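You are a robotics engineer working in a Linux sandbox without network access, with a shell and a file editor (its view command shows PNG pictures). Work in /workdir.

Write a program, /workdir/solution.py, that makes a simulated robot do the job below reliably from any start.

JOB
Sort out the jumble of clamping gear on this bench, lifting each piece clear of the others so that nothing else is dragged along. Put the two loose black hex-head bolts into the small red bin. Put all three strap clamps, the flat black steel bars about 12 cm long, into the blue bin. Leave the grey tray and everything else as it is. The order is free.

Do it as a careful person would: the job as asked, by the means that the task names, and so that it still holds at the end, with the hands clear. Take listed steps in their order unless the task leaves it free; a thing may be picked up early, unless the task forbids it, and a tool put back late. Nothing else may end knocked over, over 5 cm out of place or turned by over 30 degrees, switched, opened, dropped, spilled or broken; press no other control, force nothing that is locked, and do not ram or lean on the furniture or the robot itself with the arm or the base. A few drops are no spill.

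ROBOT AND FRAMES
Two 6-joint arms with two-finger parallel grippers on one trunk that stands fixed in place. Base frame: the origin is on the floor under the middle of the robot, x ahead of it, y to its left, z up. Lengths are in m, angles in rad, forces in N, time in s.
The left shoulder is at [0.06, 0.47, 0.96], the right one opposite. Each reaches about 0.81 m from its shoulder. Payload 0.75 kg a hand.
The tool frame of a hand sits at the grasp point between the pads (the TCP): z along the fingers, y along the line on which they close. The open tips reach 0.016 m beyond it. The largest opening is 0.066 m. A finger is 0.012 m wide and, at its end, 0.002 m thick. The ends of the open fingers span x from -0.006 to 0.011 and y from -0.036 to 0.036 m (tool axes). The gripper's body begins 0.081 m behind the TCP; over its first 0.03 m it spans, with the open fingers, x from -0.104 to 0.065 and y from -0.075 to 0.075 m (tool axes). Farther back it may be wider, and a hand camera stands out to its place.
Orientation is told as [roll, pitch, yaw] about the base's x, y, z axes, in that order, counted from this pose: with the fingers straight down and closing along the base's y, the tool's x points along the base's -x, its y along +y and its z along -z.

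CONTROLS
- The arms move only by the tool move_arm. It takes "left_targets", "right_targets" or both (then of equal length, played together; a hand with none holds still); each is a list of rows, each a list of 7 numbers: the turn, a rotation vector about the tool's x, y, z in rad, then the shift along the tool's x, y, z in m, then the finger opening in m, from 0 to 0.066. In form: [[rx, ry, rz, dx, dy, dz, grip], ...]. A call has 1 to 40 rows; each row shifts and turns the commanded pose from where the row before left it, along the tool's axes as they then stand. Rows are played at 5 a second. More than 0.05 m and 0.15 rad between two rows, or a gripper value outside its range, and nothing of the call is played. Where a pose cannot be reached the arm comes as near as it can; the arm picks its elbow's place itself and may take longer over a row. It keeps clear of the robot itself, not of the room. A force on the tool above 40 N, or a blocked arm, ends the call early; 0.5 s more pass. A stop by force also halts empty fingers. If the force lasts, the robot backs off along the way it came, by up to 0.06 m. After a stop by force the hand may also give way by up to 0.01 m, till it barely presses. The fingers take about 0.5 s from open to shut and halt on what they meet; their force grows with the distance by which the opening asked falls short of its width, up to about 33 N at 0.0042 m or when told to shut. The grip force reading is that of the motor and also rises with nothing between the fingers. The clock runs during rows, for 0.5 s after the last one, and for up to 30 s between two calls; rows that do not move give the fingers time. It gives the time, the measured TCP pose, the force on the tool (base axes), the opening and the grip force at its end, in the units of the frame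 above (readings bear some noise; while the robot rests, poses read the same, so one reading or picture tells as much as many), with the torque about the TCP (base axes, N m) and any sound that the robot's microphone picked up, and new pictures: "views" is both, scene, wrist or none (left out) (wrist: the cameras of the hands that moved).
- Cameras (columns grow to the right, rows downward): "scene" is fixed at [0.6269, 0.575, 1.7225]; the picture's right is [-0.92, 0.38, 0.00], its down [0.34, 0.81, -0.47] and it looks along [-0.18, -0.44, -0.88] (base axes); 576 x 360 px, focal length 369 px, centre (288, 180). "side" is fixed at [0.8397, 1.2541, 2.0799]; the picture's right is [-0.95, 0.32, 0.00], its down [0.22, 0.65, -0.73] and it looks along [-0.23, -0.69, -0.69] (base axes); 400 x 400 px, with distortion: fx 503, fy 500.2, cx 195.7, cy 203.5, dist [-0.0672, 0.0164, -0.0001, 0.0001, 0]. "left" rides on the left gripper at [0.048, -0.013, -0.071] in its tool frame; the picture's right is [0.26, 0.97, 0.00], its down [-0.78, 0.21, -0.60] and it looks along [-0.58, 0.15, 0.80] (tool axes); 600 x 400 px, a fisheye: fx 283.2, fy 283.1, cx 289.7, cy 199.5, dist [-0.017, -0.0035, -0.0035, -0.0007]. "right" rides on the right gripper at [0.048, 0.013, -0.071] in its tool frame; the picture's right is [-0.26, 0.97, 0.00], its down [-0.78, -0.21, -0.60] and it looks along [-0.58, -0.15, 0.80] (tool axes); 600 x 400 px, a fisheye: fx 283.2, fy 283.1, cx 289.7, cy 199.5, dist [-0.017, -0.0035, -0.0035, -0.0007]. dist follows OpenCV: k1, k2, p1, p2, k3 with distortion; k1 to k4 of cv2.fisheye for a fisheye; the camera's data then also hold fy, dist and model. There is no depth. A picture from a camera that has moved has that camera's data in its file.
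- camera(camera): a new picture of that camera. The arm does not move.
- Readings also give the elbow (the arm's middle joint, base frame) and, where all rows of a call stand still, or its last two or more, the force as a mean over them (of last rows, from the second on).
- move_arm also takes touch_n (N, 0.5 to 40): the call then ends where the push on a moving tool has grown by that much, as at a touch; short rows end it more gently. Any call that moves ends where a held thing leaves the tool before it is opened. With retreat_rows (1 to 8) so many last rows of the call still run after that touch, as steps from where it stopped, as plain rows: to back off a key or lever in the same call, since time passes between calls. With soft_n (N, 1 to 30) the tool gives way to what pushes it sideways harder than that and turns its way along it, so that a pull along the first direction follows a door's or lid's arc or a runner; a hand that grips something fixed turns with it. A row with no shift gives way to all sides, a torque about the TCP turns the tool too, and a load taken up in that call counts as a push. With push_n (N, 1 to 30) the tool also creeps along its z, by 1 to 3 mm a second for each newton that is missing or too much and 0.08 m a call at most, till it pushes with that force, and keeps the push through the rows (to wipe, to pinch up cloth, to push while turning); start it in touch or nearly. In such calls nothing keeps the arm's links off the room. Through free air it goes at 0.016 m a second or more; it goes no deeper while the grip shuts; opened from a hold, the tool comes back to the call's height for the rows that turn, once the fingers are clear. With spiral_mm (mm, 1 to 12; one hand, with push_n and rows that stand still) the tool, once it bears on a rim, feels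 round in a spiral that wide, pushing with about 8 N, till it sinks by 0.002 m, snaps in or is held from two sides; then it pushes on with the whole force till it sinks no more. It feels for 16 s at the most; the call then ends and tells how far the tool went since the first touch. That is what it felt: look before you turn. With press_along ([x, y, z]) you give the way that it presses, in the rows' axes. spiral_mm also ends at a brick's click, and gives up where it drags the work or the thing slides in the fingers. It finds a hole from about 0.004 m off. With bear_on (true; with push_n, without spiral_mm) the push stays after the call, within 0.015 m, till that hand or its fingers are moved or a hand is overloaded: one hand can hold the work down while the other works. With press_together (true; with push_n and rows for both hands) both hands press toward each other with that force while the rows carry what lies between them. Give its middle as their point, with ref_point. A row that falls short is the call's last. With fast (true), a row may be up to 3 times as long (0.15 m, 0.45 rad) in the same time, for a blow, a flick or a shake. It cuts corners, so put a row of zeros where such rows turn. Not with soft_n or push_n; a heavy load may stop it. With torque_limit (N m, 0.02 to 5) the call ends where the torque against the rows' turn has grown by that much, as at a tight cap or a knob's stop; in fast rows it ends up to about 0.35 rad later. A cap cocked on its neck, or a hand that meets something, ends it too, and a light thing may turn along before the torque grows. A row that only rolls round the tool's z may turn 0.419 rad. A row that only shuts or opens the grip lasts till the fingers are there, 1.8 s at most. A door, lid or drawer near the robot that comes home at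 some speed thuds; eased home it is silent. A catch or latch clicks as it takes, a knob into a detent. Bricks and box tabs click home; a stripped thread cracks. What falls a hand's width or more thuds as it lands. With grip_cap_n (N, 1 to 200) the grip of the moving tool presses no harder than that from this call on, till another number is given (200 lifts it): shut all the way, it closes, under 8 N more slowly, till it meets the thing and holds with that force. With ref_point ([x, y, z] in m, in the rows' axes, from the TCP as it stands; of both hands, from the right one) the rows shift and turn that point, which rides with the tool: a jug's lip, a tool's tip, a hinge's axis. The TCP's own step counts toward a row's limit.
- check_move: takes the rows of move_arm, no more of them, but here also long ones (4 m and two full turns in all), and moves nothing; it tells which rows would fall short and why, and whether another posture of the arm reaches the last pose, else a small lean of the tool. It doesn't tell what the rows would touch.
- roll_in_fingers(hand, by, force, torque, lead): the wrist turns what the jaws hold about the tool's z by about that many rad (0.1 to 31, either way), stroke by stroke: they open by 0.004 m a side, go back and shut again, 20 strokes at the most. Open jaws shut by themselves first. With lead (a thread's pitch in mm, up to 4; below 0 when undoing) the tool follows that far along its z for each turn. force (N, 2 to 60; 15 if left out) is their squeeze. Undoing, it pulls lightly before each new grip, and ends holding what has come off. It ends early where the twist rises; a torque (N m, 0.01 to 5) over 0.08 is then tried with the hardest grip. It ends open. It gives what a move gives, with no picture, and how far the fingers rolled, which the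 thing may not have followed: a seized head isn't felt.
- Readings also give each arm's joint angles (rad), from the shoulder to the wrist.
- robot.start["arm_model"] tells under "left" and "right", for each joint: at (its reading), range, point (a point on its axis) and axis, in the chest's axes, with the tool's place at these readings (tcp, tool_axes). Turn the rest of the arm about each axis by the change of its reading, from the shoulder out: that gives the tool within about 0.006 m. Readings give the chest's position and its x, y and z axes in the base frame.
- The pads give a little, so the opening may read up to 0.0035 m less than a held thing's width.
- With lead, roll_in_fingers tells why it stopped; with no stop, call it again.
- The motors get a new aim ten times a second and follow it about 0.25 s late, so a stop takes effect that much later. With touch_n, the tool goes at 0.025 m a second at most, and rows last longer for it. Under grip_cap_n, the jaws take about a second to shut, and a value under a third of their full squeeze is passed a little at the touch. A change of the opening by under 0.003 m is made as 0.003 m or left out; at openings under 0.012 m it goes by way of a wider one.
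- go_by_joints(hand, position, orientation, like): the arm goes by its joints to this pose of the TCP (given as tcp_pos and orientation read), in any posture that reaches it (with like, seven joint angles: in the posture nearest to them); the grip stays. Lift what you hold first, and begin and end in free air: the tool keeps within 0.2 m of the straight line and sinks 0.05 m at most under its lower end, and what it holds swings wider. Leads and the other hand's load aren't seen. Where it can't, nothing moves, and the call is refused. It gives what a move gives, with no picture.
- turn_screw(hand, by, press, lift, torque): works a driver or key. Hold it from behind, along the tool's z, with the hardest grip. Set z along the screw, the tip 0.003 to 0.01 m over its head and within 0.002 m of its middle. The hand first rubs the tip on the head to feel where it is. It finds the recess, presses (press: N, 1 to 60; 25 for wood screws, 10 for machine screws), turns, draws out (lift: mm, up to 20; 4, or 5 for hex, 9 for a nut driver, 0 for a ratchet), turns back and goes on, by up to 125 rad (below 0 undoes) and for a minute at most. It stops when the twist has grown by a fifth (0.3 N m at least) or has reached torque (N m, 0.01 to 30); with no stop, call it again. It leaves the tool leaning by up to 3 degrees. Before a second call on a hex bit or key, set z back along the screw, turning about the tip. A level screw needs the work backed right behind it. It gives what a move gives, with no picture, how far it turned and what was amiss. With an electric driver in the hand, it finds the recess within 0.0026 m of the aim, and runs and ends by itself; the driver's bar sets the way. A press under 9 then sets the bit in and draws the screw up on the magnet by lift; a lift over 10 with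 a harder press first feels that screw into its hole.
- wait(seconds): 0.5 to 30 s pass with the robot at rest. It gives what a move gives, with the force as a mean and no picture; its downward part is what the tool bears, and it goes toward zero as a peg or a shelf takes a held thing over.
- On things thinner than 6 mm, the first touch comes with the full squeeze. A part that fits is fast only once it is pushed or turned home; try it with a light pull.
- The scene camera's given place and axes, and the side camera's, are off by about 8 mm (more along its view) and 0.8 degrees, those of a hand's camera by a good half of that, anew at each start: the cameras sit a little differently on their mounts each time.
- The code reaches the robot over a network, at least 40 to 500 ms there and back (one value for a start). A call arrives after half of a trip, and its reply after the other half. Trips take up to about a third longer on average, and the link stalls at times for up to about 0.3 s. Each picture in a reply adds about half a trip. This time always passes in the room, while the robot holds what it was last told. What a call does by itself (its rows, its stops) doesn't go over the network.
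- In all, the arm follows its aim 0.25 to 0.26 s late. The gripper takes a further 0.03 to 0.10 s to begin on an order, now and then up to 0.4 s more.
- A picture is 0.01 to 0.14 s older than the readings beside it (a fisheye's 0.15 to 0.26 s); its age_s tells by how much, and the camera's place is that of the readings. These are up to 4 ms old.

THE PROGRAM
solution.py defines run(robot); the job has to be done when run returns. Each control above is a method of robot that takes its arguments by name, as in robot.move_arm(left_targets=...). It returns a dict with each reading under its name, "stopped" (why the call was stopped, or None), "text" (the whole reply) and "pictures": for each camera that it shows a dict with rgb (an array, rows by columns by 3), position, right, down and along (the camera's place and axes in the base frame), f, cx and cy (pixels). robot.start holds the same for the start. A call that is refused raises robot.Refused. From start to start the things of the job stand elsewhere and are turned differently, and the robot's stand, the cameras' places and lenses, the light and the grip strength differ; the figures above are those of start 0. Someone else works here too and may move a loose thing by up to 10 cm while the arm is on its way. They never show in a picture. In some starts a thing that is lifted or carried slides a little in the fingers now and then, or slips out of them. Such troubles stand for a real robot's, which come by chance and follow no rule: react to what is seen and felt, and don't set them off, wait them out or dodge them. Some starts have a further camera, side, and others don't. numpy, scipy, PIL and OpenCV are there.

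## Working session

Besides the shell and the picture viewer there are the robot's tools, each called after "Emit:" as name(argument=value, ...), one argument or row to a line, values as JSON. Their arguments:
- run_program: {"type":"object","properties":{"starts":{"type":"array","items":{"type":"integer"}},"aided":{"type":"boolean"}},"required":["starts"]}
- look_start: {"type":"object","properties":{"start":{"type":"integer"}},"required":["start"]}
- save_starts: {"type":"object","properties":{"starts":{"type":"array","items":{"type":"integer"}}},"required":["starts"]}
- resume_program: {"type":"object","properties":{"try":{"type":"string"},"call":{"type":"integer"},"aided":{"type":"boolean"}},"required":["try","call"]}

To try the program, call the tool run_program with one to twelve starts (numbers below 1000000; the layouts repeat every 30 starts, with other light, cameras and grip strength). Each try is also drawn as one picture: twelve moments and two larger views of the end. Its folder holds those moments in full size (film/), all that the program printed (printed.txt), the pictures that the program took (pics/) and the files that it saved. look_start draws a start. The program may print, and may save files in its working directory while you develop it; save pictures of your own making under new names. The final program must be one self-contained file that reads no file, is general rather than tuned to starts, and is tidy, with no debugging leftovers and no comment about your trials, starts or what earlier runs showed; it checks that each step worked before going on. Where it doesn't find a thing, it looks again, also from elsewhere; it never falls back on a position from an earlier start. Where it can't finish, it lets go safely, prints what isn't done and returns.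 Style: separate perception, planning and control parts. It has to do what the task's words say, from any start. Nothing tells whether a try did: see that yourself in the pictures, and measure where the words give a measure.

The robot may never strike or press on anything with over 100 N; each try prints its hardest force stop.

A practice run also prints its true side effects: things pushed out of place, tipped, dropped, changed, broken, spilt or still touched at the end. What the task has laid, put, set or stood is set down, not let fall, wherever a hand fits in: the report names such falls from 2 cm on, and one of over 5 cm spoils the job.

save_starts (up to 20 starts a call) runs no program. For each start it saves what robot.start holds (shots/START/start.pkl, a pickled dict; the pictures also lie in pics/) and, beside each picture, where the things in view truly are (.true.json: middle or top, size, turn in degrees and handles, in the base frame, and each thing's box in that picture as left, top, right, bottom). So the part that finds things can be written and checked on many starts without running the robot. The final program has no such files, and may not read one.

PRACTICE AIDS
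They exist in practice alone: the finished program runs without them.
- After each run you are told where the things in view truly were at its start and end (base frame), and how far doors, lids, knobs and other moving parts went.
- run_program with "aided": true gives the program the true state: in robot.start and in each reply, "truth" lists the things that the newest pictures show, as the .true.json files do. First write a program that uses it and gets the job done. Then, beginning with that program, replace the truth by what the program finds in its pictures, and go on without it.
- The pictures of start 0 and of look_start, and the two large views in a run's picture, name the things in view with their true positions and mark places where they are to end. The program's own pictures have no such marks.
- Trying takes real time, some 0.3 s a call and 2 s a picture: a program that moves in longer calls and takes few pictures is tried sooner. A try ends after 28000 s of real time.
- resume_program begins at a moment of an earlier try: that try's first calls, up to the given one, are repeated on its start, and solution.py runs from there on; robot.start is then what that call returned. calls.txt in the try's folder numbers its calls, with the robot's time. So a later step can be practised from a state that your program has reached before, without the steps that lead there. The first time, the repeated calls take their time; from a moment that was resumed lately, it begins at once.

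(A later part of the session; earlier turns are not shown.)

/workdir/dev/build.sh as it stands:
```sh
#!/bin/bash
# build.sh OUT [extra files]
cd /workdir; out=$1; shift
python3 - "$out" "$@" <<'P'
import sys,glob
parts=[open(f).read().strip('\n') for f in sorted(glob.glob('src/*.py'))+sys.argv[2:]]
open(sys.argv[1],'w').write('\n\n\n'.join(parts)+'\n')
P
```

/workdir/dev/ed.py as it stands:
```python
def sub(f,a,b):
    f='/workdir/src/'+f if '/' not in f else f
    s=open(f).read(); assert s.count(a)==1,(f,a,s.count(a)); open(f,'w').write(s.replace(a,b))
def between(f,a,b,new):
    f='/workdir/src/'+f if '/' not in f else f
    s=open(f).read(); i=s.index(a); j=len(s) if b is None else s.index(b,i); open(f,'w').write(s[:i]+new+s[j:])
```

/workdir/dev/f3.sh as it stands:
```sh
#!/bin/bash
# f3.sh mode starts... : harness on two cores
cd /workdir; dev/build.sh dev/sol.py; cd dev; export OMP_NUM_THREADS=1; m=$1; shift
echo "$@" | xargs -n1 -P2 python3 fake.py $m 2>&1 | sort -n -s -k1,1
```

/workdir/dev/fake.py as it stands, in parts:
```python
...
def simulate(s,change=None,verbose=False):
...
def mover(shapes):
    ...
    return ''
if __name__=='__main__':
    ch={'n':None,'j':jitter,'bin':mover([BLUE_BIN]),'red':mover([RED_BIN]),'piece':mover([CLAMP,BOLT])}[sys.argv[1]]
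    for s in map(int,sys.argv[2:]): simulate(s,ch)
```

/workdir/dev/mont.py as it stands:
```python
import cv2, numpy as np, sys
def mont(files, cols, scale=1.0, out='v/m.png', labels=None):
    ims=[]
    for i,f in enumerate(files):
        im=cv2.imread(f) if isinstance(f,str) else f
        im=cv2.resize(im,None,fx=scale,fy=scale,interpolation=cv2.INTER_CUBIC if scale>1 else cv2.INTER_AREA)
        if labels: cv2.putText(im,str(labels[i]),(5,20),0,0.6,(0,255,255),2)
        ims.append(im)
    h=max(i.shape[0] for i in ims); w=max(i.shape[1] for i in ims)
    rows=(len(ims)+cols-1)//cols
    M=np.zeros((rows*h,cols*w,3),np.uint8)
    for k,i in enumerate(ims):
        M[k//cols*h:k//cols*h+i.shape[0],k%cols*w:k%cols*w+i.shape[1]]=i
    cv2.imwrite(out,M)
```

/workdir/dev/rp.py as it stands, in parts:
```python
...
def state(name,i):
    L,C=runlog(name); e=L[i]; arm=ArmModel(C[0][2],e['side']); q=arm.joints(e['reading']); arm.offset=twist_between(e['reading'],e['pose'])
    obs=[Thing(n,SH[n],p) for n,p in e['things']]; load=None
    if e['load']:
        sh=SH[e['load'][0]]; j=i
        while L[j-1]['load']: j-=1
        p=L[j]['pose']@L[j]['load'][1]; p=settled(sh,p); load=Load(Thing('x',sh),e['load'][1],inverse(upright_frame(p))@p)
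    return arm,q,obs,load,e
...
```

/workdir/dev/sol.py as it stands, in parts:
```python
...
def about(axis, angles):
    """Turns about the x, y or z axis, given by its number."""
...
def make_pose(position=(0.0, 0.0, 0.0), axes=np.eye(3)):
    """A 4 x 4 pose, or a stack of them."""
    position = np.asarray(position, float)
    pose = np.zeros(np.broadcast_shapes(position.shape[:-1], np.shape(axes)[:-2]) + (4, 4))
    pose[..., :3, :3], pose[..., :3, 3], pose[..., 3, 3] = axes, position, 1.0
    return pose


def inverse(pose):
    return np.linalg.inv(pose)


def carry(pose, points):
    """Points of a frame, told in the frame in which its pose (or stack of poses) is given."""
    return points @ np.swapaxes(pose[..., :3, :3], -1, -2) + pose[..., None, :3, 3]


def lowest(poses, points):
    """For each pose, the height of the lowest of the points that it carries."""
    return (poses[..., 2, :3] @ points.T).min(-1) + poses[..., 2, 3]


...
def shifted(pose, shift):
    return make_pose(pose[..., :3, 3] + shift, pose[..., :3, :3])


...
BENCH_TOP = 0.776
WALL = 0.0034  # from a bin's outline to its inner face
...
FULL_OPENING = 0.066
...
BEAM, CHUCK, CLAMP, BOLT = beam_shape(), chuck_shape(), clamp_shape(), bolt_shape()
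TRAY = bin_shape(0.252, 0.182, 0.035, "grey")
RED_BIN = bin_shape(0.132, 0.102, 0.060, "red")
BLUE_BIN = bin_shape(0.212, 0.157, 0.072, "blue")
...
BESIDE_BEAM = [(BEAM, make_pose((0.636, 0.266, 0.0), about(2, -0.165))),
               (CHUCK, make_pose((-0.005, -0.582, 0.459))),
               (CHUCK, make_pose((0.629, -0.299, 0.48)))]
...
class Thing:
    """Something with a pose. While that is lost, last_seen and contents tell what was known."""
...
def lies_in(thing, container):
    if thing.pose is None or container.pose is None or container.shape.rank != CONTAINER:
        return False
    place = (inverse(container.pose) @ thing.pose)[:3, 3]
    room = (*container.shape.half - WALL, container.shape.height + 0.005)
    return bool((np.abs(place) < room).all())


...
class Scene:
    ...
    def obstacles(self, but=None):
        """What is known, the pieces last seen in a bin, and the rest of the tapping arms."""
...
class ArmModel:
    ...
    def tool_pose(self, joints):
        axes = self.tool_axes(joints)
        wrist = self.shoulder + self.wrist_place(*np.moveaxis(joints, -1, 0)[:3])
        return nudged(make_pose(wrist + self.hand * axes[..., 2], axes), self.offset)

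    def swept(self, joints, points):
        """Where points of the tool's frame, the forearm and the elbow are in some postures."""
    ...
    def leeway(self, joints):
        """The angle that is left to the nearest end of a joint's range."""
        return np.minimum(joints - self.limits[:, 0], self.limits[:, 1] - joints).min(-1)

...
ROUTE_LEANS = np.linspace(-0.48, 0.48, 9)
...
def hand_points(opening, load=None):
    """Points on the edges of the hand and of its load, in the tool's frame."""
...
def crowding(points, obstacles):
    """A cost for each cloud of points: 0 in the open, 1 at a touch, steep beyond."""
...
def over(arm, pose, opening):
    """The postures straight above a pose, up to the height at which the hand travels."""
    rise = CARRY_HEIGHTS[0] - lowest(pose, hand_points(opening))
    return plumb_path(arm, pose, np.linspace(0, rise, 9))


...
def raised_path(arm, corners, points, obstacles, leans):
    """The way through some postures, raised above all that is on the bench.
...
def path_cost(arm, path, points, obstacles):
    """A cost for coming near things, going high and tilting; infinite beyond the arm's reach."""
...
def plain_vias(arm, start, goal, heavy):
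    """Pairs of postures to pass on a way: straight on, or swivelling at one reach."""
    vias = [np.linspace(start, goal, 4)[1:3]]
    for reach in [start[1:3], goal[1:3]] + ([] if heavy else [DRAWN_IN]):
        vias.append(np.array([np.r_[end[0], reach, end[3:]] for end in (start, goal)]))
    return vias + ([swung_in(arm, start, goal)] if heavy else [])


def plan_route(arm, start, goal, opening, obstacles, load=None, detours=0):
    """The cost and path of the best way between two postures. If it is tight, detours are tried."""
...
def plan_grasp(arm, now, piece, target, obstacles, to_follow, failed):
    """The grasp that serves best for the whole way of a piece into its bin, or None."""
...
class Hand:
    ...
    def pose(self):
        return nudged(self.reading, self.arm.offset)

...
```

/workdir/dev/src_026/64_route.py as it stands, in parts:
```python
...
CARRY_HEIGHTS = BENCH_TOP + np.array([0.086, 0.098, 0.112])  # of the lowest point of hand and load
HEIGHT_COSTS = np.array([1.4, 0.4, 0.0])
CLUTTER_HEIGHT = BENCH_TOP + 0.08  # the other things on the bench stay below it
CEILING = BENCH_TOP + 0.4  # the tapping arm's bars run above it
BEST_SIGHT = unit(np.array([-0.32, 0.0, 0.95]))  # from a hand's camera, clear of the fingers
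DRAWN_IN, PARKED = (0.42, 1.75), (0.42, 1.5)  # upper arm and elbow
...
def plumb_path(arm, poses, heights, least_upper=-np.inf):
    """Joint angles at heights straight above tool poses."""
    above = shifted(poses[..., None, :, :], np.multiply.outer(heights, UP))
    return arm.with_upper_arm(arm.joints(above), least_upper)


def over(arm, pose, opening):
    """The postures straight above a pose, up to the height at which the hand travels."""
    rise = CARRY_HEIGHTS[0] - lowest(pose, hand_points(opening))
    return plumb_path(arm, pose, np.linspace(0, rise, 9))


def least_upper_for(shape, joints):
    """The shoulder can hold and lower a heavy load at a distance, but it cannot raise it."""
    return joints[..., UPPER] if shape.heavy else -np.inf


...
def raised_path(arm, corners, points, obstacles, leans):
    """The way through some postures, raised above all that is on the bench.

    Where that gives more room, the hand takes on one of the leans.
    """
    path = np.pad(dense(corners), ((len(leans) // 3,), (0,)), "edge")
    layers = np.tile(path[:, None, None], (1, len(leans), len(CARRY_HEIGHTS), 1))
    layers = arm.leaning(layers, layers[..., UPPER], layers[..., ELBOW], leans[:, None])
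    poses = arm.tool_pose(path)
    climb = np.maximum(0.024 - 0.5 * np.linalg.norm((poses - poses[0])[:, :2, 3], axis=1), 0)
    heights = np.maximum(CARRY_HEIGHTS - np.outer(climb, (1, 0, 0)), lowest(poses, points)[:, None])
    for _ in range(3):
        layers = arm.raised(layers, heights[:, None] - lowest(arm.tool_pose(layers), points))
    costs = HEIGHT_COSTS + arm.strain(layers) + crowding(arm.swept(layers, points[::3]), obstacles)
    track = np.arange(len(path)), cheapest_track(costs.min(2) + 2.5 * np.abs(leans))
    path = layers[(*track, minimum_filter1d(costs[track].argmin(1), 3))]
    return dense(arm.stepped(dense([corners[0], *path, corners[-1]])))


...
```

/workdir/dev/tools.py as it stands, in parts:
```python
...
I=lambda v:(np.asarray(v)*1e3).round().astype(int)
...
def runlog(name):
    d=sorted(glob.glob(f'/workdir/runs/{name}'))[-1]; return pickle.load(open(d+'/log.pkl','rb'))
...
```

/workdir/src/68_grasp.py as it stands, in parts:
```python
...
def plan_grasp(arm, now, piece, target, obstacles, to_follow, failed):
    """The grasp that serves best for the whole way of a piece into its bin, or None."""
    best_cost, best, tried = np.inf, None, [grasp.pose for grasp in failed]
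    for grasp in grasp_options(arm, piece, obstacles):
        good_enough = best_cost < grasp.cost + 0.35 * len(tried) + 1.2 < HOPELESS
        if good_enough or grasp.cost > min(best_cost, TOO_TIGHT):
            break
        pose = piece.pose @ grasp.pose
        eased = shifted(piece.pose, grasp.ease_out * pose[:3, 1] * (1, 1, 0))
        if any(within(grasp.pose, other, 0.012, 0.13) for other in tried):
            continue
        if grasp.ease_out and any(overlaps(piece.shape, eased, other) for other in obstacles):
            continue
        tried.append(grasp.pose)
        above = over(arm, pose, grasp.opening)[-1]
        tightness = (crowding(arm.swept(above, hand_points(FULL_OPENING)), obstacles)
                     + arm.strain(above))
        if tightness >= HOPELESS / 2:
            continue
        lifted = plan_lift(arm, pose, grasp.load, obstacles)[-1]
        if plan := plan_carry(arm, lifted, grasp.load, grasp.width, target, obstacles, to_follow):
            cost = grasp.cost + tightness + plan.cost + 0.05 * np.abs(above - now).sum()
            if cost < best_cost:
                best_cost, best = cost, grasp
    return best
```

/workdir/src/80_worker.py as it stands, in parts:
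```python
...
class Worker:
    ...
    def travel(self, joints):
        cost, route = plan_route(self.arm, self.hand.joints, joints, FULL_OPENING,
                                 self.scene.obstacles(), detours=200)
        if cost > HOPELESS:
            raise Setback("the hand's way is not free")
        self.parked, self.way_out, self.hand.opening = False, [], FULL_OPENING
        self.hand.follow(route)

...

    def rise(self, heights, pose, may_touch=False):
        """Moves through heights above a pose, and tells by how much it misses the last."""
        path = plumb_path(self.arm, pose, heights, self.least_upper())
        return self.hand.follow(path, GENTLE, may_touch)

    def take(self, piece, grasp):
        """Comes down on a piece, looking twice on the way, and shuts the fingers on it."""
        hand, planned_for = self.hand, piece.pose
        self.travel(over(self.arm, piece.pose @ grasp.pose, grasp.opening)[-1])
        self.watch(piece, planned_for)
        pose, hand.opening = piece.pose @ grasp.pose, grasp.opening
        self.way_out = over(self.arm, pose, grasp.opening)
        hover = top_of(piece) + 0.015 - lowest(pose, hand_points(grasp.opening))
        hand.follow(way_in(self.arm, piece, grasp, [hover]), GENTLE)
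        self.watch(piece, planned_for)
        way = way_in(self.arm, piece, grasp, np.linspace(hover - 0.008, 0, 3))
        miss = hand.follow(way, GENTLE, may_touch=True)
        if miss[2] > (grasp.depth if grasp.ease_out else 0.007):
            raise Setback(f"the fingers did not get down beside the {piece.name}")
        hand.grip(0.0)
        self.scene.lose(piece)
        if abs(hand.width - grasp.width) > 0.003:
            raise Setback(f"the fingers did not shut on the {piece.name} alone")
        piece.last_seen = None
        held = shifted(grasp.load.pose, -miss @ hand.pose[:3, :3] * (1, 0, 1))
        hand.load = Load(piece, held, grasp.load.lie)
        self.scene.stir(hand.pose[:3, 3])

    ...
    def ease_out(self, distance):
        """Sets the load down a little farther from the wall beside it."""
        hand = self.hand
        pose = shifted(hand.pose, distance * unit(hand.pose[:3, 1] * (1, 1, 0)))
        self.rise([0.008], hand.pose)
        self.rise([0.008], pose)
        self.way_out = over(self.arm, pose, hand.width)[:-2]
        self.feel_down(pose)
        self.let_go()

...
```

```bash
cd /workdir; sed -n 110,220p src/64_route.py; cd dev; python3 - <<'E'
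from tools import *
for n,c in (('027_start11',20),('027_start20',36),('027_start14',38)):
    L,C=runlog(n); r=C[c][2]; print(r['right_tcp_pos'],[l for l in r['text'].split('\n') if 'reach' in l][:1])
E
```

```text
    return dense(arm.stepped(dense([corners[0], *path, corners[-1]])))


def path_cost(arm, path, points, obstacles):
    """A cost for coming near things, going high and tilting; infinite beyond the arm's reach."""
    if arm.leeway(path).min() < min(arm.leeway(path[0]), 0) - 0.02:
        return np.inf
    swept = arm.swept(path, points)
    tops = swept[:, :len(points), 2].max(1)
    costs = crowding(swept, obstacles) + 40 * np.maximum(tops - max(tops[0], CEILING), 0)
    tilts = angle_of(-arm.tool_axes(path)[:, 2, 2])
    costs += 6 * np.maximum(tilts - max(tilts[0], tilts[-1], 0.8), 0) ** 2
    unavoidable = max(costs[0] - 3, 0)
    return costs.max() - unavoidable + 0.5 * costs.mean()


def swung_in(arm, start, goal):
    """Two postures just beyond the ends of a way, with the hand leaning toward the shoulder."""
    ends = np.array([start, goal])
    ends[:, SWIVEL] += 0.15 * np.sign(ends[:, SWIVEL] - ends[::-1, SWIVEL])
    lean = np.pi + 0.2 - np.angle(arm.hand_in_plane(ends)) % (2 * np.pi)
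    return arm.leaning(ends, *np.outer(start[1:3], (1, 1)), lean)


def plain_vias(arm, start, goal, heavy):
    """Pairs of postures to pass on a way: straight on, or swivelling at one reach."""
    vias = [np.linspace(start, goal, 4)[1:3]]
    for reach in [start[1:3], goal[1:3]] + ([] if heavy else [DRAWN_IN]):
        vias.append(np.array([np.r_[end[0], reach, end[3:]] for end in (start, goal)]))
    return vias + ([swung_in(arm, start, goal)] if heavy else [])


def plan_route(arm, start, goal, opening, obstacles, load=None, detours=0):
    """The cost and path of the best way between two postures. If it is tight, detours are tried."""
    points, heavy = hand_points(opening, load), load and load.shape.heavy
    plain = plain_vias(arm, start, goal, heavy)
    best_cost, best_path, best_vias = np.inf, None, plain[0]
    random = np.random.default_rng(0)
    for rank in range(len(plain) + detours):
        is_plain = rank < len(plain)
        handicap = 0.15 * rank if is_plain else 9.0 if load else 0.8
        if best_cost < handicap + 0.15:
            break
        if is_plain:
            vias = plain[rank]
        else:
            parent = best_vias if rank % 3 else plain[random.integers(len(plain))]
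            vias = parent + random.normal(size=(2, 6)) * DETOUR * random.random(6) ** 2
            if heavy:
                vias[:, UPPER] = np.sort(vias[:, UPPER]).clip(start[UPPER], goal[UPPER])
        corners = [start, *vias, goal]
        winding = (np.abs(np.diff(corners, axis=0)).sum(0) - np.abs(goal - start)).sum()
        for leans in (np.zeros(1), ROUTE_LEANS):
            path = raised_path(arm, corners, points, obstacles, leans)
            cost = path_cost(arm, path, points, obstacles) + 0.1 * winding + handicap
            if cost < best_cost:
                best_cost, best_path, best_vias = cost, path, vias
            if best_cost < 2 or not is_plain:
                break
    return best_cost, best_path


def plan_unfold(arm, now, obstacles):
    """The way for an arm that is folded back: round to where its elbow has most room, and up."""
    def cost(path):
        tightness = crowding(arm.swept(path, hand_points(FULL_OPENING)), obstacles).max()
        return tightness + np.ptp(path[:, SWIVEL])

    swivels = np.sign(arm.shoulder[1]) * np.linspace(-0.6, 1.2, 7)  # from inward to outward
    return min((dense([now, np.r_[swivel, now[1:]], np.r_[swivel, TUCKED_IN],
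                       np.r_[swivels[0], TUCKED_IN]]) for swivel in swivels), key=cost)


def plan_park(arm, obstacles):
    """A posture near the shoulder with room all round."""
    swivels = -np.sign(arm.shoulder[1]) * np.array([0.15, -0.15, 0.3, 0.45])
    postures = arm.with_wrist(swivels, *np.outer(PARKED, np.ones(4)), FINGERS_DOWN)
    swept, room = arm.swept(postures, hand_points(FULL_OPENING)), np.full(4, 0.06)
    for thing in obstacles:
        gaps = thing.shape.bulk.distance(carry(inverse(thing.pose), swept), 0.06)
        room = np.minimum(room, gaps.min(1))
    return postures[room.argmax()]


def plan_look(arm, now, camera, spots, obstacles, earlier):
    """A posture from which the camera sees most of the spots anew, or None."""
    centre = spots.mean(0)
    bearing = np.arctan2(*(centre - arm.shoulder)[1::-1])
    swing, pitch, spin, distance = combinations(
        (-0.5, 0, 0.5), (0, 0.25, 0.5, 0.75), (-0.8, -0.4, 0, 0.4, 0.8), (0.19, 0.24, 0.3, 0.4))
    axes = about(2, bearing + swing) @ about(1, -pitch) @ about(2, spin) @ FINGERS_DOWN
    ahead = camera.mount[:3, 3] + distance[:, None] * BEST_SIGHT
    poses = make_pose(centre, axes) @ make_pose(-ahead)
    joints, points, eyes = arm.joints(poses), hand_points(FULL_OPENING), poses @ camera.mount
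    shown = camera.view.shows(camera.view.pixels(carry(inverse(eyes), spots))).mean(1)
    costs = (arm.strain(joints) + 3 * crowding(arm.swept(joints, points[::3]), obstacles)
             + 5 * (1 - shown + distance) + 2 * pitch ** 2 + 0.05 * np.abs(joints - now).sum(-1))
    for eye in earlier:
        costs += 3 * np.exp(-((eyes[:, :3, 3] - eye) ** 2).sum(1) / 0.08 ** 2)
    heights = carry(poses, points)[..., 2]
    costs[(heights.min(1) < CARRY_HEIGHTS[1]) | (heights.max(1) > CEILING)] = np.inf
    costs[joints[:, ELBOW] < 0.6] = np.inf
    for i in np.argsort(costs)[:6]:
        if (costs[i] < HOPELESS
                and plan_route(arm, now, joints[i], FULL_OPENING, obstacles)[0] < HOPELESS / 4):
            return joints[i]
    return None
[-0.1121, 0.0155, 0.9117] ["right hand out of reach, approached as far as the arm can: row 32 (row 32: the arm would meet the robot's body; short by 0.011 m and 0.017 rad)"]
[-0.1114, 0.223, 0.9151] ["right hand out of reach, approached as far as the arm can: row 4 (row 4: the arm would meet the robot's body; short by 0.025 m and 0.035 rad)"]
[-0.0846, -0.0055, 0.9003] ["right hand out of reach, approached as far as the arm can: row 30 (row 30: the arm would meet the robot's body; short by 0.007 m and 0.017 rad)"]
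```

```bash
cd /workdir/dev && export OMP_NUM_THREADS=1 && cat > w5.py <<'E'
from rp import *
import sol
name,i=sys.argv[1],int(sys.argv[2])
L,C=runlog(name); i=next(k for k,e in enumerate(L) if e['call']==i)
arm,q,obs,load,e=state(name,i)
tray=next(t for t in obs if t.shape is TRAY); red=next(t for t in obs if t.shape is RED_BIN); beam=obs[0]
obs+=[Thing('b',sh,beam.pose@p) for sh,p in BESIDE_BEAM]
piece=max((t for t in obs if t.shape is BOLT and lies_in(t,tray)),key=lambda t:t.pose[0,3]); obs.remove(piece)
g=plan_grasp(arm,q,piece,red,obs,0,[]); goal=over(arm,piece.pose@g.pose,g.opening)[-1]; pts=hand_points(FULL_OPENING)
print('beam',I(beam.pose[:3,3]),'from',q,I(arm.tool_pose(q)[:3,3]),'to',goal,I(arm.tool_pose(goal)[:3,3]),arm.tool_pose(goal)[:3,2],'crowd',crowding(arm.swept(goal,pts),obs))
for v in plain_vias(arm,q,goal,False):
    for leans in (np.zeros(1),ROUTE_LEANS):
        p=raised_path(arm,[q,*v,goal],pts,obs,leans); c=crowding(arm.swept(p,pts),obs); k=c.argmax()
        print('%.1f'%path_cost(arm,p,pts,obs),'leeway %.2f'%arm.leeway(p).min(),p[arm.leeway(p).argmin()],'worst %.1f at %d/%d'%(c[k],k,len(p)),p[k],I(arm.tool_pose(p[k])[:3,3]))
print(plan_route(arm,q,goal,FULL_OPENING,obs,detours=200)[0])
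E
python3 w5.py 027_start14 42; python3 w5.py 027_start20 74;  python3 w5.py 027_start11 50
```

```text
beam [ 543 -137  776] from [ 0.358  0.23   1.861  0.203  0.853 -1.142] [ 403 -314  916] to [0.679 0.774 1.249 0.081 0.553 2.173] [521 -94 880] [ 0.359  0.402 -0.843] crowd 2.8300858608808133
36.0 leeway 0.03 [ 0.358  0.23   1.861  0.203  0.853 -1.142] worst 34.8 at 54/57 [0.673 0.763 1.235 0.08  0.586 2.108] [523 -97 888]
29.2 leeway 0.03 [ 0.358  0.23   1.861  0.203  0.853 -1.142] worst 28.4 at 69/73 [0.679 0.774 1.185 0.064 0.737 2.195] [ 511 -102  886]
34.2 leeway 0.03 [ 0.358  0.23   1.861  0.203  0.853 -1.142] worst 33.7 at 61/63 [0.679 0.774 1.22  0.078 0.582 2.177] [524 -92 888]
29.2 leeway 0.03 [ 0.358  0.23   1.861  0.203  0.853 -1.142] worst 28.4 at 77/81 [0.679 0.774 1.185 0.064 0.737 2.195] [ 511 -102  886]
70.0 leeway 0.03 [ 0.358  0.23   1.861  0.203  0.853 -1.142] worst 63.0 at 60/68 [0.646 0.774 1.196 0.087 0.637 1.836] [ 533 -107  891]
29.3 leeway 0.03 [ 0.358  0.23   1.861  0.203  0.853 -1.142] worst 28.4 at 84/88 [0.679 0.774 1.185 0.064 0.737 2.195] [ 511 -102  886]
34.1 leeway 0.03 [ 0.358  0.23   1.861  0.203  0.853 -1.142] worst 33.7 at 64/66 [0.679 0.774 1.22  0.078 0.582 2.177] [524 -92 888]
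29.1 leeway 0.03 [ 0.358  0.23   1.861  0.203  0.853 -1.142] worst 28.4 at 79/83 [0.679 0.774 1.185 0.064 0.737 2.195] [ 511 -102  886]
29.243785846450688
beam [ 486 -142  776] from [0.447 0.518 1.517 0.061 1.25  0.514] [ 407 -289  894] to [0.74  0.73  1.305 0.059 0.599 2.128] [475 -79 880] [ 0.349  0.361 -0.865] crowd 3.193859506992433
69.5 leeway 0.32 [0.447 0.518 1.517 0.061 1.25  0.514] worst 60.0 at 22/28 [0.691 0.695 1.297 0.056 0.751 1.863] [ 475 -113  889]
36.8 leeway 0.32 [0.447 0.518 1.517 0.061 1.25  0.514] worst 35.1 at 39/43 [0.74  0.73  1.243 0.047 0.781 2.143] [464 -89 886]
60.5 leeway 0.32 [0.447 0.518 1.517 0.061 1.25  0.514] worst 55.5 at 30/34 [0.74  0.677 1.358 0.059 0.599 2.128] [466 -88 890]
36.7 leeway 0.32 [0.447 0.518 1.517 0.061 1.25  0.514] worst 35.1 at 45/49 [0.74  0.73  1.243 0.047 0.781 2.143] [464 -89 886]
69.1 leeway 0.32 [0.447 0.518 1.517 0.061 1.25  0.514] worst 60.0 at 30/37 [0.691 0.73  1.236 0.055 0.777 1.865] [ 484 -106  889]
36.5 leeway 0.32 [0.447 0.518 1.517 0.061 1.25  0.514] worst 35.1 at 56/60 [0.74  0.73  1.243 0.047 0.781 2.143] [464 -89 886]
46.6 leeway 0.22 [0.447 0.42  1.648 0.059 1.352 0.52 ] worst 44.1 at 38/40 [0.74  0.73  1.274 0.056 0.63  2.131] [478 -77 888]
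36.4 leeway 0.22 [0.447 0.42  1.648 0.059 1.352 0.52 ] worst 35.1 at 52/56 [0.74  0.73  1.243 0.047 0.781 2.143] [464 -89 886]
36.81922031635743Traceback (most recent call last):
  File "/workdir/dev/w5.py", line 8, in <module>
    piece=max((t for t in obs if t.shape is BOLT and lies_in(t,tray)),key=lambda t:t.pose[0,3]); obs.remove(piece)
ValueError: max() iterable argument is empty
```

```bash
cd /workdir && cat src/66_place.py
```

```text
# --------------------------------------------------------------------------------------
# Planning: places in a bin
# --------------------------------------------------------------------------------------

# Each kind of way down: the hand's outward lean at the floor, its further lean at the rim,
# and how far it sinks while it shifts across.
WAY_KINDS = box((0.0, 0.13, 0.26), (0.0, 0.2), (0.0, 0.034))
RELEASE_PLAY = 0.011  # by how much the fingers open to let go
NO_LANE = 9.0  # the cost of leaving a piece no room in its bin

Carry = collections.namedtuple("Carry", "cost route way_down")


def lanes_in(shape, size):
    """Where pieces of a size can lie side by side in a bin, with room for the fingers.

    Each row holds: pattern, lane, x, y, yaw. The lanes of one pattern fit beside each other.
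    """
    inner, rows = 2 * (shape.half - WALL), []
    pitch, border = size[1] + 0.016, size[1] / 2 + 0.026
    patterns = itertools.product((0, 1), (2, 3, 4), np.linspace(-0.34, 0.34, 5))
    for pattern, (way, count, skew) in enumerate(patterns):
        slack = (inner[1 - way] - (count - 1) * pitch - 2 * border) / (count + 1)
        if not -0.002 < slack < 0.016:
            continue
        free = (inner[way] - size[0]) / 2 - 0.011
        alongs = np.linspace(0, free, 1 + round(free / 0.025))
        for lane, along, flip in itertools.product(range(count), {*alongs, *-alongs}, (0, np.pi)):
            across = (lane - (count - 1) / 2) * (pitch + slack)
            x, y = np.roll((along, across), way)
            rows.append((pattern, lane, x, y, way * np.pi / 2 + flip + skew))
    return np.array(rows)


def ways_down(arm, load, target, lanes, floor, least_upper):
    """Postures from above a bin's rim down to each spot, by all the kinds of way there are.

    A slanted way enters over the pattern's nearest spot and shifts across under the rim.
    """
    corners = carry(load.lie, load.shape.corners)
    middle = (corners.min(0) + corners.max(0)) / 2
    spots = target.pose @ make_pose(lanes[:, 2:5] * (1, 1, 0), about(2, lanes[:, 4]))
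    outward = spots[:, :3, 3] - arm.shoulder
    same_pattern = lanes[:, :1] == lanes[:, 0]
    nearest = np.where(same_pattern, np.linalg.norm(outward, axis=1), np.inf).argmin(1)
    lean, entry_lean, dip = WAY_KINDS.T[..., None]
    shares, progress = np.array([(1, 0.85, 0.45, 0, 0), (0, 0.55, 0.9, 1, 100)])
    levels = np.maximum(CARRY_HEIGHTS[0] - np.where(dip > 0, dip, 0.057) * progress, floor)
    leans = lean + entry_lean * (levels - floor) / (CARRY_HEIGHTS[0] - floor)
    shifts = (outward[nearest] - outward)[:, None, None] * ((dip > 0) * shares)[..., None]
    turns = unit(np.cross(outward, UP))[:, None, None] * leans[..., None]
    upright = spots @ make_pose(-middle) @ load.lie @ inverse(load.pose)
    poses = reached = nudged(upright[:, None, None], np.concatenate([shifts, turns], -1))
    for _ in range(5):
        misses = levels - lowest(reached, carry(load.pose, load.shape.corners))
        poses = shifted(poses, np.multiply.outer(misses, UP))
        ways = arm.with_upper_arm(arm.joints(poses), least_upper)
        ways = arm.with_elbow(ways, np.minimum(ways[..., -1:, ELBOW], EASY_ELBOW))
        reached = arm.tool_pose(ways)
    return ways.reshape(-1, len(shares), 6)


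def awkwardness(arm, ways, load, floor):
    """A cost for each way down: for straining the arm, and for leaving the load high or tilted."""
    poses, kinds = arm.tool_pose(ways), np.tile(WAY_KINDS, (len(ways) // len(WAY_KINDS), 1))
    lying = poses[:, -1] @ load.pose @ inverse(load.lie)
    fall = lying[:, 2, 3] + lowest(load.lie, load.shape.corners) - floor
    swing = np.ptp(ways, axis=1).max(-1)
    stretching = np.ptp(np.minimum(ways[:, :-1, ELBOW], STRETCHED), axis=1) * (kinds[:, 2] > 0)
    return ((arm.strain(ways) + low_body_cost(poses)).max(-1) + (fall / 0.012) ** 2
            + 12 * (1 - lying[:, 2, 2]) + kinds @ (0, 2, 9) + 60 * stretching
            + np.where(swing < 1.0, swing ** 2, np.inf))


def costs_left_over(keys, lane_of, costs, to_follow):
    """For each way down, what it will cost the pieces to follow to take the lanes beside it."""
    lane_costs = np.array([costs[lane_of == i].min(initial=NO_LANE) for i in range(len(keys))])
    left_over = np.zeros(len(costs))
    for i, (pattern, lane) in enumerate(keys):
        others = sorted(lane_costs[(keys[:, 0] == pattern) & (keys[:, 1] != lane)])
        left_over[lane_of == i] = 0.5 * sum((others + [NO_LANE] * to_follow)[:to_follow])
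    return left_over


def place_options(arm, start, load, width, target, obstacles, to_follow, floor):
    """Ways down into a bin, with their costs and those that they leave to the pieces to follow.

    The latter no longer count for a way at whose top the hand has arrived.
    """
    lanes = lanes_in(target.shape, np.ptp(carry(load.lie, load.shape.corners), axis=0))
    ways = ways_down(arm, load, target, lanes, floor, least_upper_for(load.shape, start))
    change = np.abs(ways[:, 0] - start).sum(-1)
    costs = awkwardness(arm, ways, load, floor) + 0.05 * change ** 2

    keys, lane_of = np.unique(lanes[:, :2].repeat(len(WAY_KINDS), 0), axis=0, return_inverse=True)
    points = hand_points(width + RELEASE_PLAY / 2, load)
    kept = np.flatnonzero(costs < min(costs.min() + 5, HOPELESS))
    rough = crowding(arm.swept(ways[kept][:, (0, 3, 4)], points[::8]), obstacles).max(-1)
    order = kept[np.argsort(costs[kept] + rough)]
    kept = np.concatenate([order[lane_of[order] == lane][:5] for lane in range(len(keys))])
    costs = costs[kept] + crowding(arm.swept(ways[kept], points), obstacles).max(-1)
    left_over = costs_left_over(keys, lane_of[kept], costs, to_follow)
    return costs, (left_over + 1.2) * np.minimum(change[kept] / 0.6, 1), ways[kept]


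def plan_carry(arm, start, load, width, target, obstacles, to_follow, detours=0):
    """The best Carry that brings a load into its bin, or None.

    Only where the bin's floor has no room is the load laid on what is there already.
    """
    tops = [top_of(thing) + 0.002 for thing in obstacles
            if thing.shape is load.shape and lies_in(thing, target)]
    for storey, floor in enumerate([BENCH_TOP + FLOOR] + sorted(tops)[-1:]):
        costs, left_over, ways = place_options(
            arm, start, load, width, target, obstacles, to_follow, floor)
        totals = np.where(costs < HOPELESS, costs + left_over, np.inf)
        best = Carry(np.inf, None, None)
        for i in np.argsort(totals)[:8]:
            if totals[i] < best.cost - 1.5:
                cost, route = plan_route(arm, start, ways[i, 0], width, obstacles, load, detours)
                if cost < HOPELESS and cost + totals[i] < best.cost:
                    best = Carry(cost + totals[i], route, ways[i])
        if best.route is not None:
            return best._replace(cost=best.cost + storey * HOPELESS)
    return None


def up_to_rim(arm, route, load, target):
    """A long route only as far as a container's rim, where it pays to look again."""
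    poses = arm.tool_pose(route)
    corners = carry(inverse(target.pose) @ poses @ load.pose, load.shape.corners)
    near = np.argmax((np.abs(corners[..., :2]) - target.shape.half).max(-1).min(-1) < 0.025)
    return route[:near] if gap_between(poses[0], poses[near])[0] > 0.07 else route
```

```bash
cd /workdir && export OMP_NUM_THREADS=1 && PYTHONPATH=dev python3 - <<'E'
from ed import *
F='/workdir/dev/fake.py'
sub(F,"if __name__=='__main__':","""def wall(dirs):
    def f(A,rng):
        tray=next(a for a in A if a.shape is TRAY); blue=next(a for a in A if a.shape is BLUE_BIN)
        for k,c in enumerate(a for a in A if a.shape is CLAMP): c.pose=blue.pose@make_pose((0,.04*(k-1),0))@CLAMP.lies[0]
        d=dirs[rng.integers(len(dirs))]; b=max((a for a in A if a.shape is BOLT),key=lambda a:a.pose[0,3]*d[0])
        yaw=np.pi/2*(d[1]==0 or (d[0]!=0 and rng.integers(2)))+np.pi*rng.integers(2)+rng.uniform(-.25,.25)
        if rng.random()<.25: yaw=rng.uniform(0,6.3)
        p=make_pose(tray.pose[:3,3]+[rng.uniform(-.03,.03),rng.uniform(-.08,0),0],about(2,yaw))@BOLT.lies[0]; slack=rng.choice([.001,-.003,-.008])
        for ax in (0,1):
            v=np.eye(3)[ax]*d[ax]*.0005
            while d[ax] and (np.abs(carry(inverse(tray.pose)@shifted(p,v),BOLT.corners)[:,:2])<TRAY.half-WALL+slack).all(): p=shifted(p,v)
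        b.pose=p; o=next(a for a in A if a.shape is BOLT and a is not b)
        if np.linalg.norm(o.pose[:3,3]-p[:3,3])<.06: o.pose=shifted(o.pose,(0,.09,0))
        return '%s %d'%(I((p-tray.pose)[:2,3]),np.degrees(yaw))
    return f
if __name__=='__main__':""")
sub(F,"'piece':mover([CLAMP,BOLT])}","'piece':mover([CLAMP,BOLT]),'far':wall([(1,0),(1,0),(1,-1)]),'wall':wall([(-1,0),(0,-1),(-1,-1)])}")
E
time dev/f3.sh far $(seq 0 15) | cut -c1-200
```

```text
0 chuck 50 beam 50,8 q3 0.81 bin 1 pc 15 lean 0.45 tilt 0.13  2>3 4>3 [ 67 -86] 293 13s
1 chuck 50 beam 50,20 q3 0.54 bin 1 pc 15 lean 0.41 tilt 0.00  2>3 2>2 [ 51 -46] 342 11s
2 chuck 50 beam 50,21 q3 0.77 bin 1 pc 12 lean 0.41 tilt 0.13  2>3 4>4 [ 62 -95] 216 6s
3 chuck 50 beam 50,14 q3 0.77 bin 1 pc 17 lean 0.65 tilt 0.00  2>4 4>6 [  51 -107] 8 7s
4 chuck 50 beam 50,20 q3 0.79 bin 1 pc 15 lean 0.53 tilt 0.00  2>3 4>3 [ 58 -90] 219 4s
5 chuck 20 beam 44,9 q3 0.68 bin 1 pc 18 lean 0.53 tilt 0.00  2>3 4>6 [ 66 -90] 90 12s
6 chuck 50 beam 50,8 q3 0.86 bin 1 pc 17 lean 0.41 tilt 0.00  2>3 5>4 [73 -1] 265 10s
7 chuck 50 beam 50,18 q3 0.89 bin 1 pc 7 lean 0.41 tilt 0.00  2>3 3>4 [ 59 -89] 108 9s
8 chuck 50 beam 50,11 q3 0.54 bin 1 pc 16 lean 0.44 tilt 0.26  2>3 4>6 [  42 -102] -5 19s
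9 chuck -17 beam 50,10 q3 0.89 bin 1 pc 17 lean 0.49 tilt 0.13  2>2 4>4 [ 64 -23] 263 10s
10 chuck 50 beam 50,21 q3 0.90 bin -1 pc 20 lean 0.42 tilt 0.26  2>3 16>5 [  64 -111] 185 7s
11 chuck 50 beam 50,9 q3 0.69 bin 1 pc 14 lean 0.49 tilt 0.00  2>3 4>4 [ 71 -68] 89 13s
12 chuck 50 beam 50,15 q3 0.99 bin 1 pc 14 lean 0.48 tilt 0.00  2>3 3>4 [ 57 -62] 64 7s
13 chuck 50 beam 50,8 q3 0.90 bin 1 pc 7 lean 0.41 tilt 0.00  2>3 3>4 [ 66 -77] 278 9s
14 chuck 50 beam 50,5 q3 0.58 bin 1 pc 7 lean 0.41 tilt 0.00  2>3 6 6 8 6>6 [ 74 -29] 266 23s Setback: the hand's way is not free
15 chuck 50 beam 50,22 q3 0.83 bin 1 pc 18 lean 0.41 tilt 0.00  2>4 4>4 [ 53 -91] 206 5s
real	1m36.323s
user	2m57.682s
sys	0m3.531s
```

```bash
cd /workdir && export OMP_NUM_THREADS=1 && PYTHONPATH=dev python3 - <<'E'
from ed import *
sub('64_route.py','''    climb = np.maximum(0.024 - 0.5 * np.linalg.norm((poses - poses[0])[:, :2, 3], axis=1), 0)
    heights = np.maximum(CARRY_HEIGHTS - np.outer(climb, (1, 0, 0)), lowest(poses, points)[:, None])
''','''    levels, places = lowest(poses, points), poses[:, :2, 3]
    gone, to_go = np.linalg.norm(places - places[[0, -1], None], axis=-1)
    ramps = np.maximum(0.024 - 0.5 * gone, CARRY_HEIGHTS[0] - levels[-1] - 0.25 * to_go).clip(0)
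    heights = np.maximum(CARRY_HEIGHTS - np.outer(ramps, (1, 0, 0)), levels[:, None])
''')
sub('64_route.py','''    """The postures straight above a pose, up to the height at which the hand travels."""
    rise = CARRY_HEIGHTS[0] - lowest(pose, hand_points(opening))
''','''    """The postures straight above a pose, up to the height at which the hand arrives."""
    rise = ARRIVAL_HEIGHT - lowest(pose, hand_points(opening))
''')
sub('64_route.py','''CLUTTER_HEIGHT =''','''ARRIVAL_HEIGHT = BENCH_TOP + 0.07  # of the fingertips over a piece
CLUTTER_HEIGHT =''')
sub('64_route.py','''BEST_SIGHT =''','''REAR = 0.08  # the robot's own body stands behind it
BEST_SIGHT =''')
sub('64_route.py','''    tops = swept[:, :len(points), 2].max(1)
    costs = crowding(swept, obstacles) + 40 * np.maximum(tops - max(tops[0], CEILING), 0)
''','''    tops, backs = swept[:, :len(points), 2].max(1), swept[:, :len(points), 0].min(1)
    astray = np.maximum(tops - max(tops[0], CEILING), 3 * (min(backs[0], REAR) - backs))
    costs = crowding(swept, obstacles) + 40 * astray.clip(0)
''')
sub('64_route.py','''    """A cost for coming near things, going high and tilting; infinite beyond the arm's reach."""''','''    """A cost for coming near things, going astray and tilting; infinite beyond the arm's reach."""''')
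E
time dev/f3.sh far $(seq 0 15) | cut -c1-200; cd dev; python3 -c "
from fake import *
simulate(14,wall([(1,0),(1,0),(1,-1)]),True)" | tail -24
```

```text
0 chuck 50 beam 50,20 q3 0.86 bin 1 pc 15 lean 0.45 tilt 0.13  2>3 4>3 [ 67 -86] 293 5s
1 chuck 50 beam 50,20 q3 0.54 bin 1 pc 15 lean 0.41 tilt 0.00  2>3 2>2 [ 51 -46] 342 11s
2 chuck 50 beam 50,21 q3 0.77 bin 1 pc 12 lean 0.41 tilt 0.13  2>3 4>4 [ 62 -95] 216 9s
3 chuck 50 beam 50,14 q3 0.77 bin 1 pc 17 lean 0.65 tilt 0.00  2>4 4>6 [  51 -107] 8 13s
4 chuck 50 beam 50,18 q3 0.79 bin 1 pc 15 lean 0.53 tilt 0.00  2>3 4>3 [ 58 -90] 219 8s
5 chuck 20 beam 44,19 q3 0.99 bin 1 pc 12 lean 0.55 tilt 0.13  2>3 3>4 [ 66 -90] 90 16s
6 chuck 50 beam 50,20 q3 0.88 bin 1 pc 17 lean 0.41 tilt 0.00  2>3 5>4 [73 -1] 265 10s
7 chuck 50 beam 50,20 q3 0.85 bin 1 pc 11 lean 0.36 tilt 0.00  2>3 2>3 [ 59 -89] 108 17s
8 chuck 50 beam 50,11 q3 0.54 bin 1 pc 16 lean 0.44 tilt 0.26  2>3 4>6 [  42 -102] -5 28s
9 chuck -17 beam 50,23 q3 0.89 bin 1 pc 17 lean 0.49 tilt 0.13  2>2 4>4 [ 64 -23] 263 11s
10 chuck 50 beam 50,23 q3 0.90 bin 1 pc 12 lean 0.27 tilt 0.00  2>3 18>3 [  64 -111] 185 11s
11 chuck 50 beam 50,16 q3 0.69 bin 1 pc 14 lean 0.49 tilt 0.00  2>3 4>4 [ 71 -68] 89 18s
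12 chuck 50 beam 50,17 q3 0.99 bin 1 pc 14 lean 0.48 tilt 0.00  2>3 3>4 [ 57 -62] 64 10s
13 chuck 50 beam 50,17 q3 0.94 bin 1 pc 7 lean 0.41 tilt 0.00  2>3 3>4 [ 66 -77] 278 13s
14 chuck 50 beam 50,19 q3 0.84 bin 1 pc 18 lean 0.41 tilt 0.00  2>3 6>5 [ 74 -29] 266 12s
15 chuck 50 beam 50,22 q3 0.83 bin 1 pc 18 lean 0.41 tilt 0.00  2>4 4>4 [ 53 -91] 206 10s
   right 6 [380 -42 836] [ 814  774 1363  514  723 2633] 50
   right 7 [373 -38 797] [ 831  843 1389  571  633 2573] 50
   right 9 [373 -38 847] [ 831  749 1365  496  736 2668] 50
   right 16 [ 414 -150  906] [ 606  558 1441  406  976 2126] 25
   right 15 [ 378 -277  880] [ 380  366 1815  413  947 1426] 48
   right 10 [ 378 -277  823] [ 380  491 1869  479  784 1324] 50
   right 5 [ 378 -277  801] [ 380  548 1881  514  724 1276] 50
   right 2 [ 378 -277  797] [ 380  558 1883  521  714 1268] 50
   right 2 [ 378 -277  797] [ 380  558 1883  521  714 1268] 50
   right 7 [ 378 -277  880] [ 380  366 1815  413  947 1426] 50
take [479  11 790] [0.373 0.388] [23 14]
   right 47 [475   0 863] [ 858  883 1122  -34  495 2550] 24
   right 6 [459   2 835] [ 885  900 1195  -81  406 2616] 26
   right 7 [475   0 797] [ 858  999 1150  -47  351 2564] 47
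   right 9 [467   0 847] [ 870  891 1168  -53  441 2578] 39
   right 22 [ 403 -150  914] [ 739  420 1625   73  697 2246] 20
   right 23 [ 337 -291  882] [ 321  286 1953  536  993 1115] 50
   right 10 [ 337 -291  825] [ 321  427 2007  618  830  981] 50
   right 5 [ 337 -291  803] [ 321  491 2017  661  770  919] 50
   right 2 [ 337 -291  799] [ 321  502 2018  670  760  908] 50
   right 2 [ 337 -291  799] [ 321  502 2018  670  760  908] 50
   right 8 [ 337 -291  882] [ 321  286 1953  536  993 1115] 50
   right 17 [ 450 -353  932] [ 300  420 1500    0 1222  300] 50
14 chuck 50 beam 50,19 q3 0.84 bin 1 pc 18 lean 0.41 tilt 0.00  2>3 6>5 [ 74 -29] 266 14s
real	1m55.169s
user	3m33.495s
sys	0m3.669s
```

```bash
cd /workdir && export OMP_NUM_THREADS=1 && PYTHONPATH=dev python3 - <<'E'
from ed import *
between('64_route.py','def over(arm','def least_upper_for','''def over(arm, pose, opening, obstacles):
    """The postures straight above a pose, up to the travelling height or, if cramped, nearly so."""
    rise = CARRY_HEIGHTS[0] - lowest(pose, hand_points(opening))
    path = plumb_path(arm, pose, np.linspace(0, rise, 9))
    costs = crowding(arm.swept(path[6:], hand_points(FULL_OPENING)), obstacles) + (0.8, 0.4, 0)
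    return path[:7 + costs.argmin()]


''')
sub('64_route.py','''ARRIVAL_HEIGHT = BENCH_TOP + 0.07  # of the fingertips over a piece
''','')
sub('68_grasp.py','over(arm, pose, grasp.opening)[-1]','over(arm, pose, grasp.opening, obstacles)[-1]')
sub('80_worker.py','''        self.travel(over(self.arm, piece.pose @ grasp.pose, grasp.opening)[-1])''','''        self.travel(self.over(piece.pose @ grasp.pose, grasp.opening)[-1])''')
sub('80_worker.py','over(self.arm, pose, grasp.opening)','self.over(pose, grasp.opening)')
sub('80_worker.py','over(self.arm, pose, hand.width)[:-2]','self.over(pose, hand.width)[:7]')
sub('80_worker.py','''    def rise(self''','''    def over(self, pose, opening):
        return over(self.arm, pose, opening, self.scene.obstacles())

    def rise(self''')
E
awk 'length>100' src/*.py; dev/f3.sh far $(seq 0 29) | cut -c1-200 | sed 's/chuck [-0-9]* //'; dev/f3.sh wall $(seq 30 49) | cut -c1-200 | sed 's/chuck [-0-9]* //'
```

```text
0 beam 50,22 q3 0.86 bin 0 pc 15 lean 0.45 tilt 0.13  2>3 4>3 [ 67 -86] 293 5s
1 beam 50,20 q3 0.54 bin 1 pc 15 lean 0.41 tilt 0.00  2>3 2>2 [ 51 -46] 342 10s
2 beam 50,19 q3 0.77 bin 0 pc 19 lean 0.47 tilt 0.13  2>3 4>4 [ 62 -95] 216 11s
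3 beam 50,14 q3 0.77 bin 1 pc 17 lean 0.65 tilt 0.00  2>4 4>6 [  51 -107] 8 15s
4 beam 50,20 q3 0.79 bin 1 pc 15 lean 0.53 tilt 0.00  2>3 4>3 [ 58 -90] 219 7s
5 beam 44,20 q3 0.97 bin 1 pc 12 lean 0.55 tilt 0.13  2>3 3>4 [ 66 -90] 90 15s
6 beam 50,21 q3 0.88 bin 1 pc 17 lean 0.41 tilt 0.00  2>3 5>4 [73 -1] 265 10s
7 beam 50,19 q3 0.99 bin 1 pc 10 lean 0.41 tilt 0.00  2>3 2>4 [ 59 -89] 108 16s
8 beam 50,11 q3 0.54 bin 1 pc 16 lean 0.44 tilt 0.26  2>3 4>6 [  42 -102] -5 31s
9 beam 50,20 q3 0.89 bin 1 pc 17 lean 0.49 tilt 0.13  2>2 4>4 [ 64 -23] 263 8s
10 beam 50,21 q3 0.90 bin -1 pc 20 lean 0.42 tilt 0.26  2>3 16>5 [  64 -111] 185 10s
11 beam 50,16 q3 0.69 bin 1 pc 14 lean 0.49 tilt 0.00  2>3 4>4 [ 71 -68] 89 16s
12 beam 50,19 q3 0.99 bin 1 pc 14 lean 0.48 tilt 0.00  2>3 3>4 [ 57 -62] 64 9s
13 beam 50,17 q3 0.93 bin 1 pc 7 lean 0.41 tilt 0.00  2>3 3>4 [ 66 -77] 278 11s
14 beam 50,19 q3 0.84 bin 1 pc 18 lean 0.41 tilt 0.00  2>3 6>5 [ 74 -29] 266 12s
15 beam 50,22 q3 0.83 bin 1 pc 18 lean 0.41 tilt 0.00  2>4 4>4 [ 53 -91] 206 9s
16 beam 50,21 q3 0.85 bin 1 pc 18 lean 0.41 tilt 0.00  2>3 3>3 [ 64 -78] 125 7s
17 beam 50,17 q3 0.95 bin 1 pc 12 lean 0.44 tilt 0.00  2>3 8>3 [ 74 -99] 91 9s
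18 beam 50,11 q3 0.58 bin 0 pc 15 lean 0.22 tilt 0.00  2>3 3>6 [  42 -100] 350 24s
19 beam 50,17 q3 0.85 bin 0 pc 12 lean 0.41 tilt 0.00  2>3 4>3 [ 71 -55] 102 9s
20 beam 50,7 q3 0.55 bin 1 pc 20 lean 0.71 tilt 0.26  2>3 5>7 [  47 -105] -10 24s
21 beam 50,16 q3 0.83 bin 1 pc 14 lean 0.41 tilt 0.00  2>3 4>4 [ 72 -30] 273 7s
22 beam 50,16 q3 0.55 bin 1 pc 11 lean 0.70 tilt 0.26  2>3 7>4 [  63 -105] 168 20s
23 beam 50,21 q3 0.79 bin 1 pc 15 lean 0.54 tilt 0.00  2>3 3>4 [ 52 -12] 41 9s
24 beam 50,20 q3 0.97 bin 1 pc 11 lean 0.41 tilt 0.13  2>3 4>4 [ 71 -35] 87 18s
25 beam 50,21 q3 0.92 bin 1 pc 12 lean 0.22 tilt 0.00  2>3 2>3 [ 63 -65] 132 4s
26 beam 50,3 q3 0.70 bin 1 pc 13 lean 0.40 tilt 0.13  2>3 5>5 [  63 -105] 167 15s
27 beam 50,24 q3 0.83 bin 1 pc 12 lean 0.41 tilt 0.00  2>3 2>3 [ 57 -17] 116 7s
28 beam 50,21 q3 0.76 bin 1 pc 15 lean 0.41 tilt 0.00  2>2 3>3 [ 65 -76] 281 6s
29 beam 50,21 q3 0.82 bin 1 pc 19 lean 0.41 tilt 0.13  2>2 5>3 [  60 -106] 180 6s
30 beam 50,26 q3 0.95 bin 1 pc 17 lean 0.41 tilt 0.00  2>3 3>2 [-54 -11] 213 3s
31 beam 50,20 q3 0.55 bin 1 pc 17 lean 0.74 tilt 0.00  2>3 3>3 [ -2 -96] 167 8s
32 beam 50,25 q3 0.88 bin 1 pc 9 lean 0.41 tilt 0.00  2>3 4>3 [ -47 -105] 176 4s
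33 beam 50,26 q3 0.79 bin 1 pc 7 lean 0.41 tilt 0.00  2>3 3>3 [ -59 -102] 11 7s
34 beam 50,22 q3 0.90 bin 1 pc 17 lean 0.41 tilt 0.00  2>3 4>2 [-61 -17] 235 6s
35 beam 27,13 q3 0.63 bin 0 pc 12 lean 0.57 tilt 0.00  2>3 4>4 [-71 -72] 88 6s
36 beam 50,30 q3 0.55 bin 0 pc 17 lean 0.55 tilt 0.00  3>3 4>3 [  -6 -107] -2 5s
37 beam 50,14 q3 0.84 bin 1 pc 14 lean 0.45 tilt 0.00  2>3 4>2 [-62 -44] 253 7s
38 beam 50,18 q3 0.51 bin 1 pc 17 lean 0.79 tilt 0.00  2>3 4>5 [-72  -5] 82 7s
39 beam 50,23 q3 0.74 bin 1 pc 15 lean 0.41 tilt 0.00  2>3 4>2 [-67 -94] 79 1s
40 beam 50,21 q3 0.85 bin 1 pc 13 lean 0.45 tilt 0.00  2>3 11>2 [ -26 -111] 185 2s
41 beam 50,25 q3 0.55 bin 1 pc 14 lean 0.66 tilt 0.00  2>3 2>3 [ 21 -79] 298 8s
42 beam 50,11 q3 0.90 bin 1 pc 17 lean 0.41 tilt 0.00  2>3 4>4 [-71 -72] 268 11s
43 beam 50,24 q3 0.57 bin 1 pc 11 lean 0.41 tilt 0.00  2>3 2>3 [  5 -80] 302 4s
44 beam 50,22 q3 0.57 bin 1 pc 8 lean 0.41 tilt 0.00  2>3 7>3 [ -51 -109] 177 5s
45 beam 50,21 q3 0.84 bin 1 pc 18 lean 0.34 tilt 0.00  2>3 3>3 [-68 -82] 277 5s
46 beam 50,28 q3 0.51 bin 1 pc 14 lean 0.85 tilt 0.00  2>3 3>3 [  7 -96] 167 5s
47 beam 50,27 q3 0.88 bin 1 pc 18 lean 0.44 tilt 0.00  2>3 4>3 [-68  -3] 277 3s
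48 beam 50,27 q3 0.63 bin 0 pc 17 lean 0.41 tilt 0.00  2>2 3>3 [-67 -28] 92 3s
49 beam 50,13 q3 0.42 bin 0 pc 18 lean 0.79 tilt 0.00  2>3 5>4 [-72 -28] 92 7s
```

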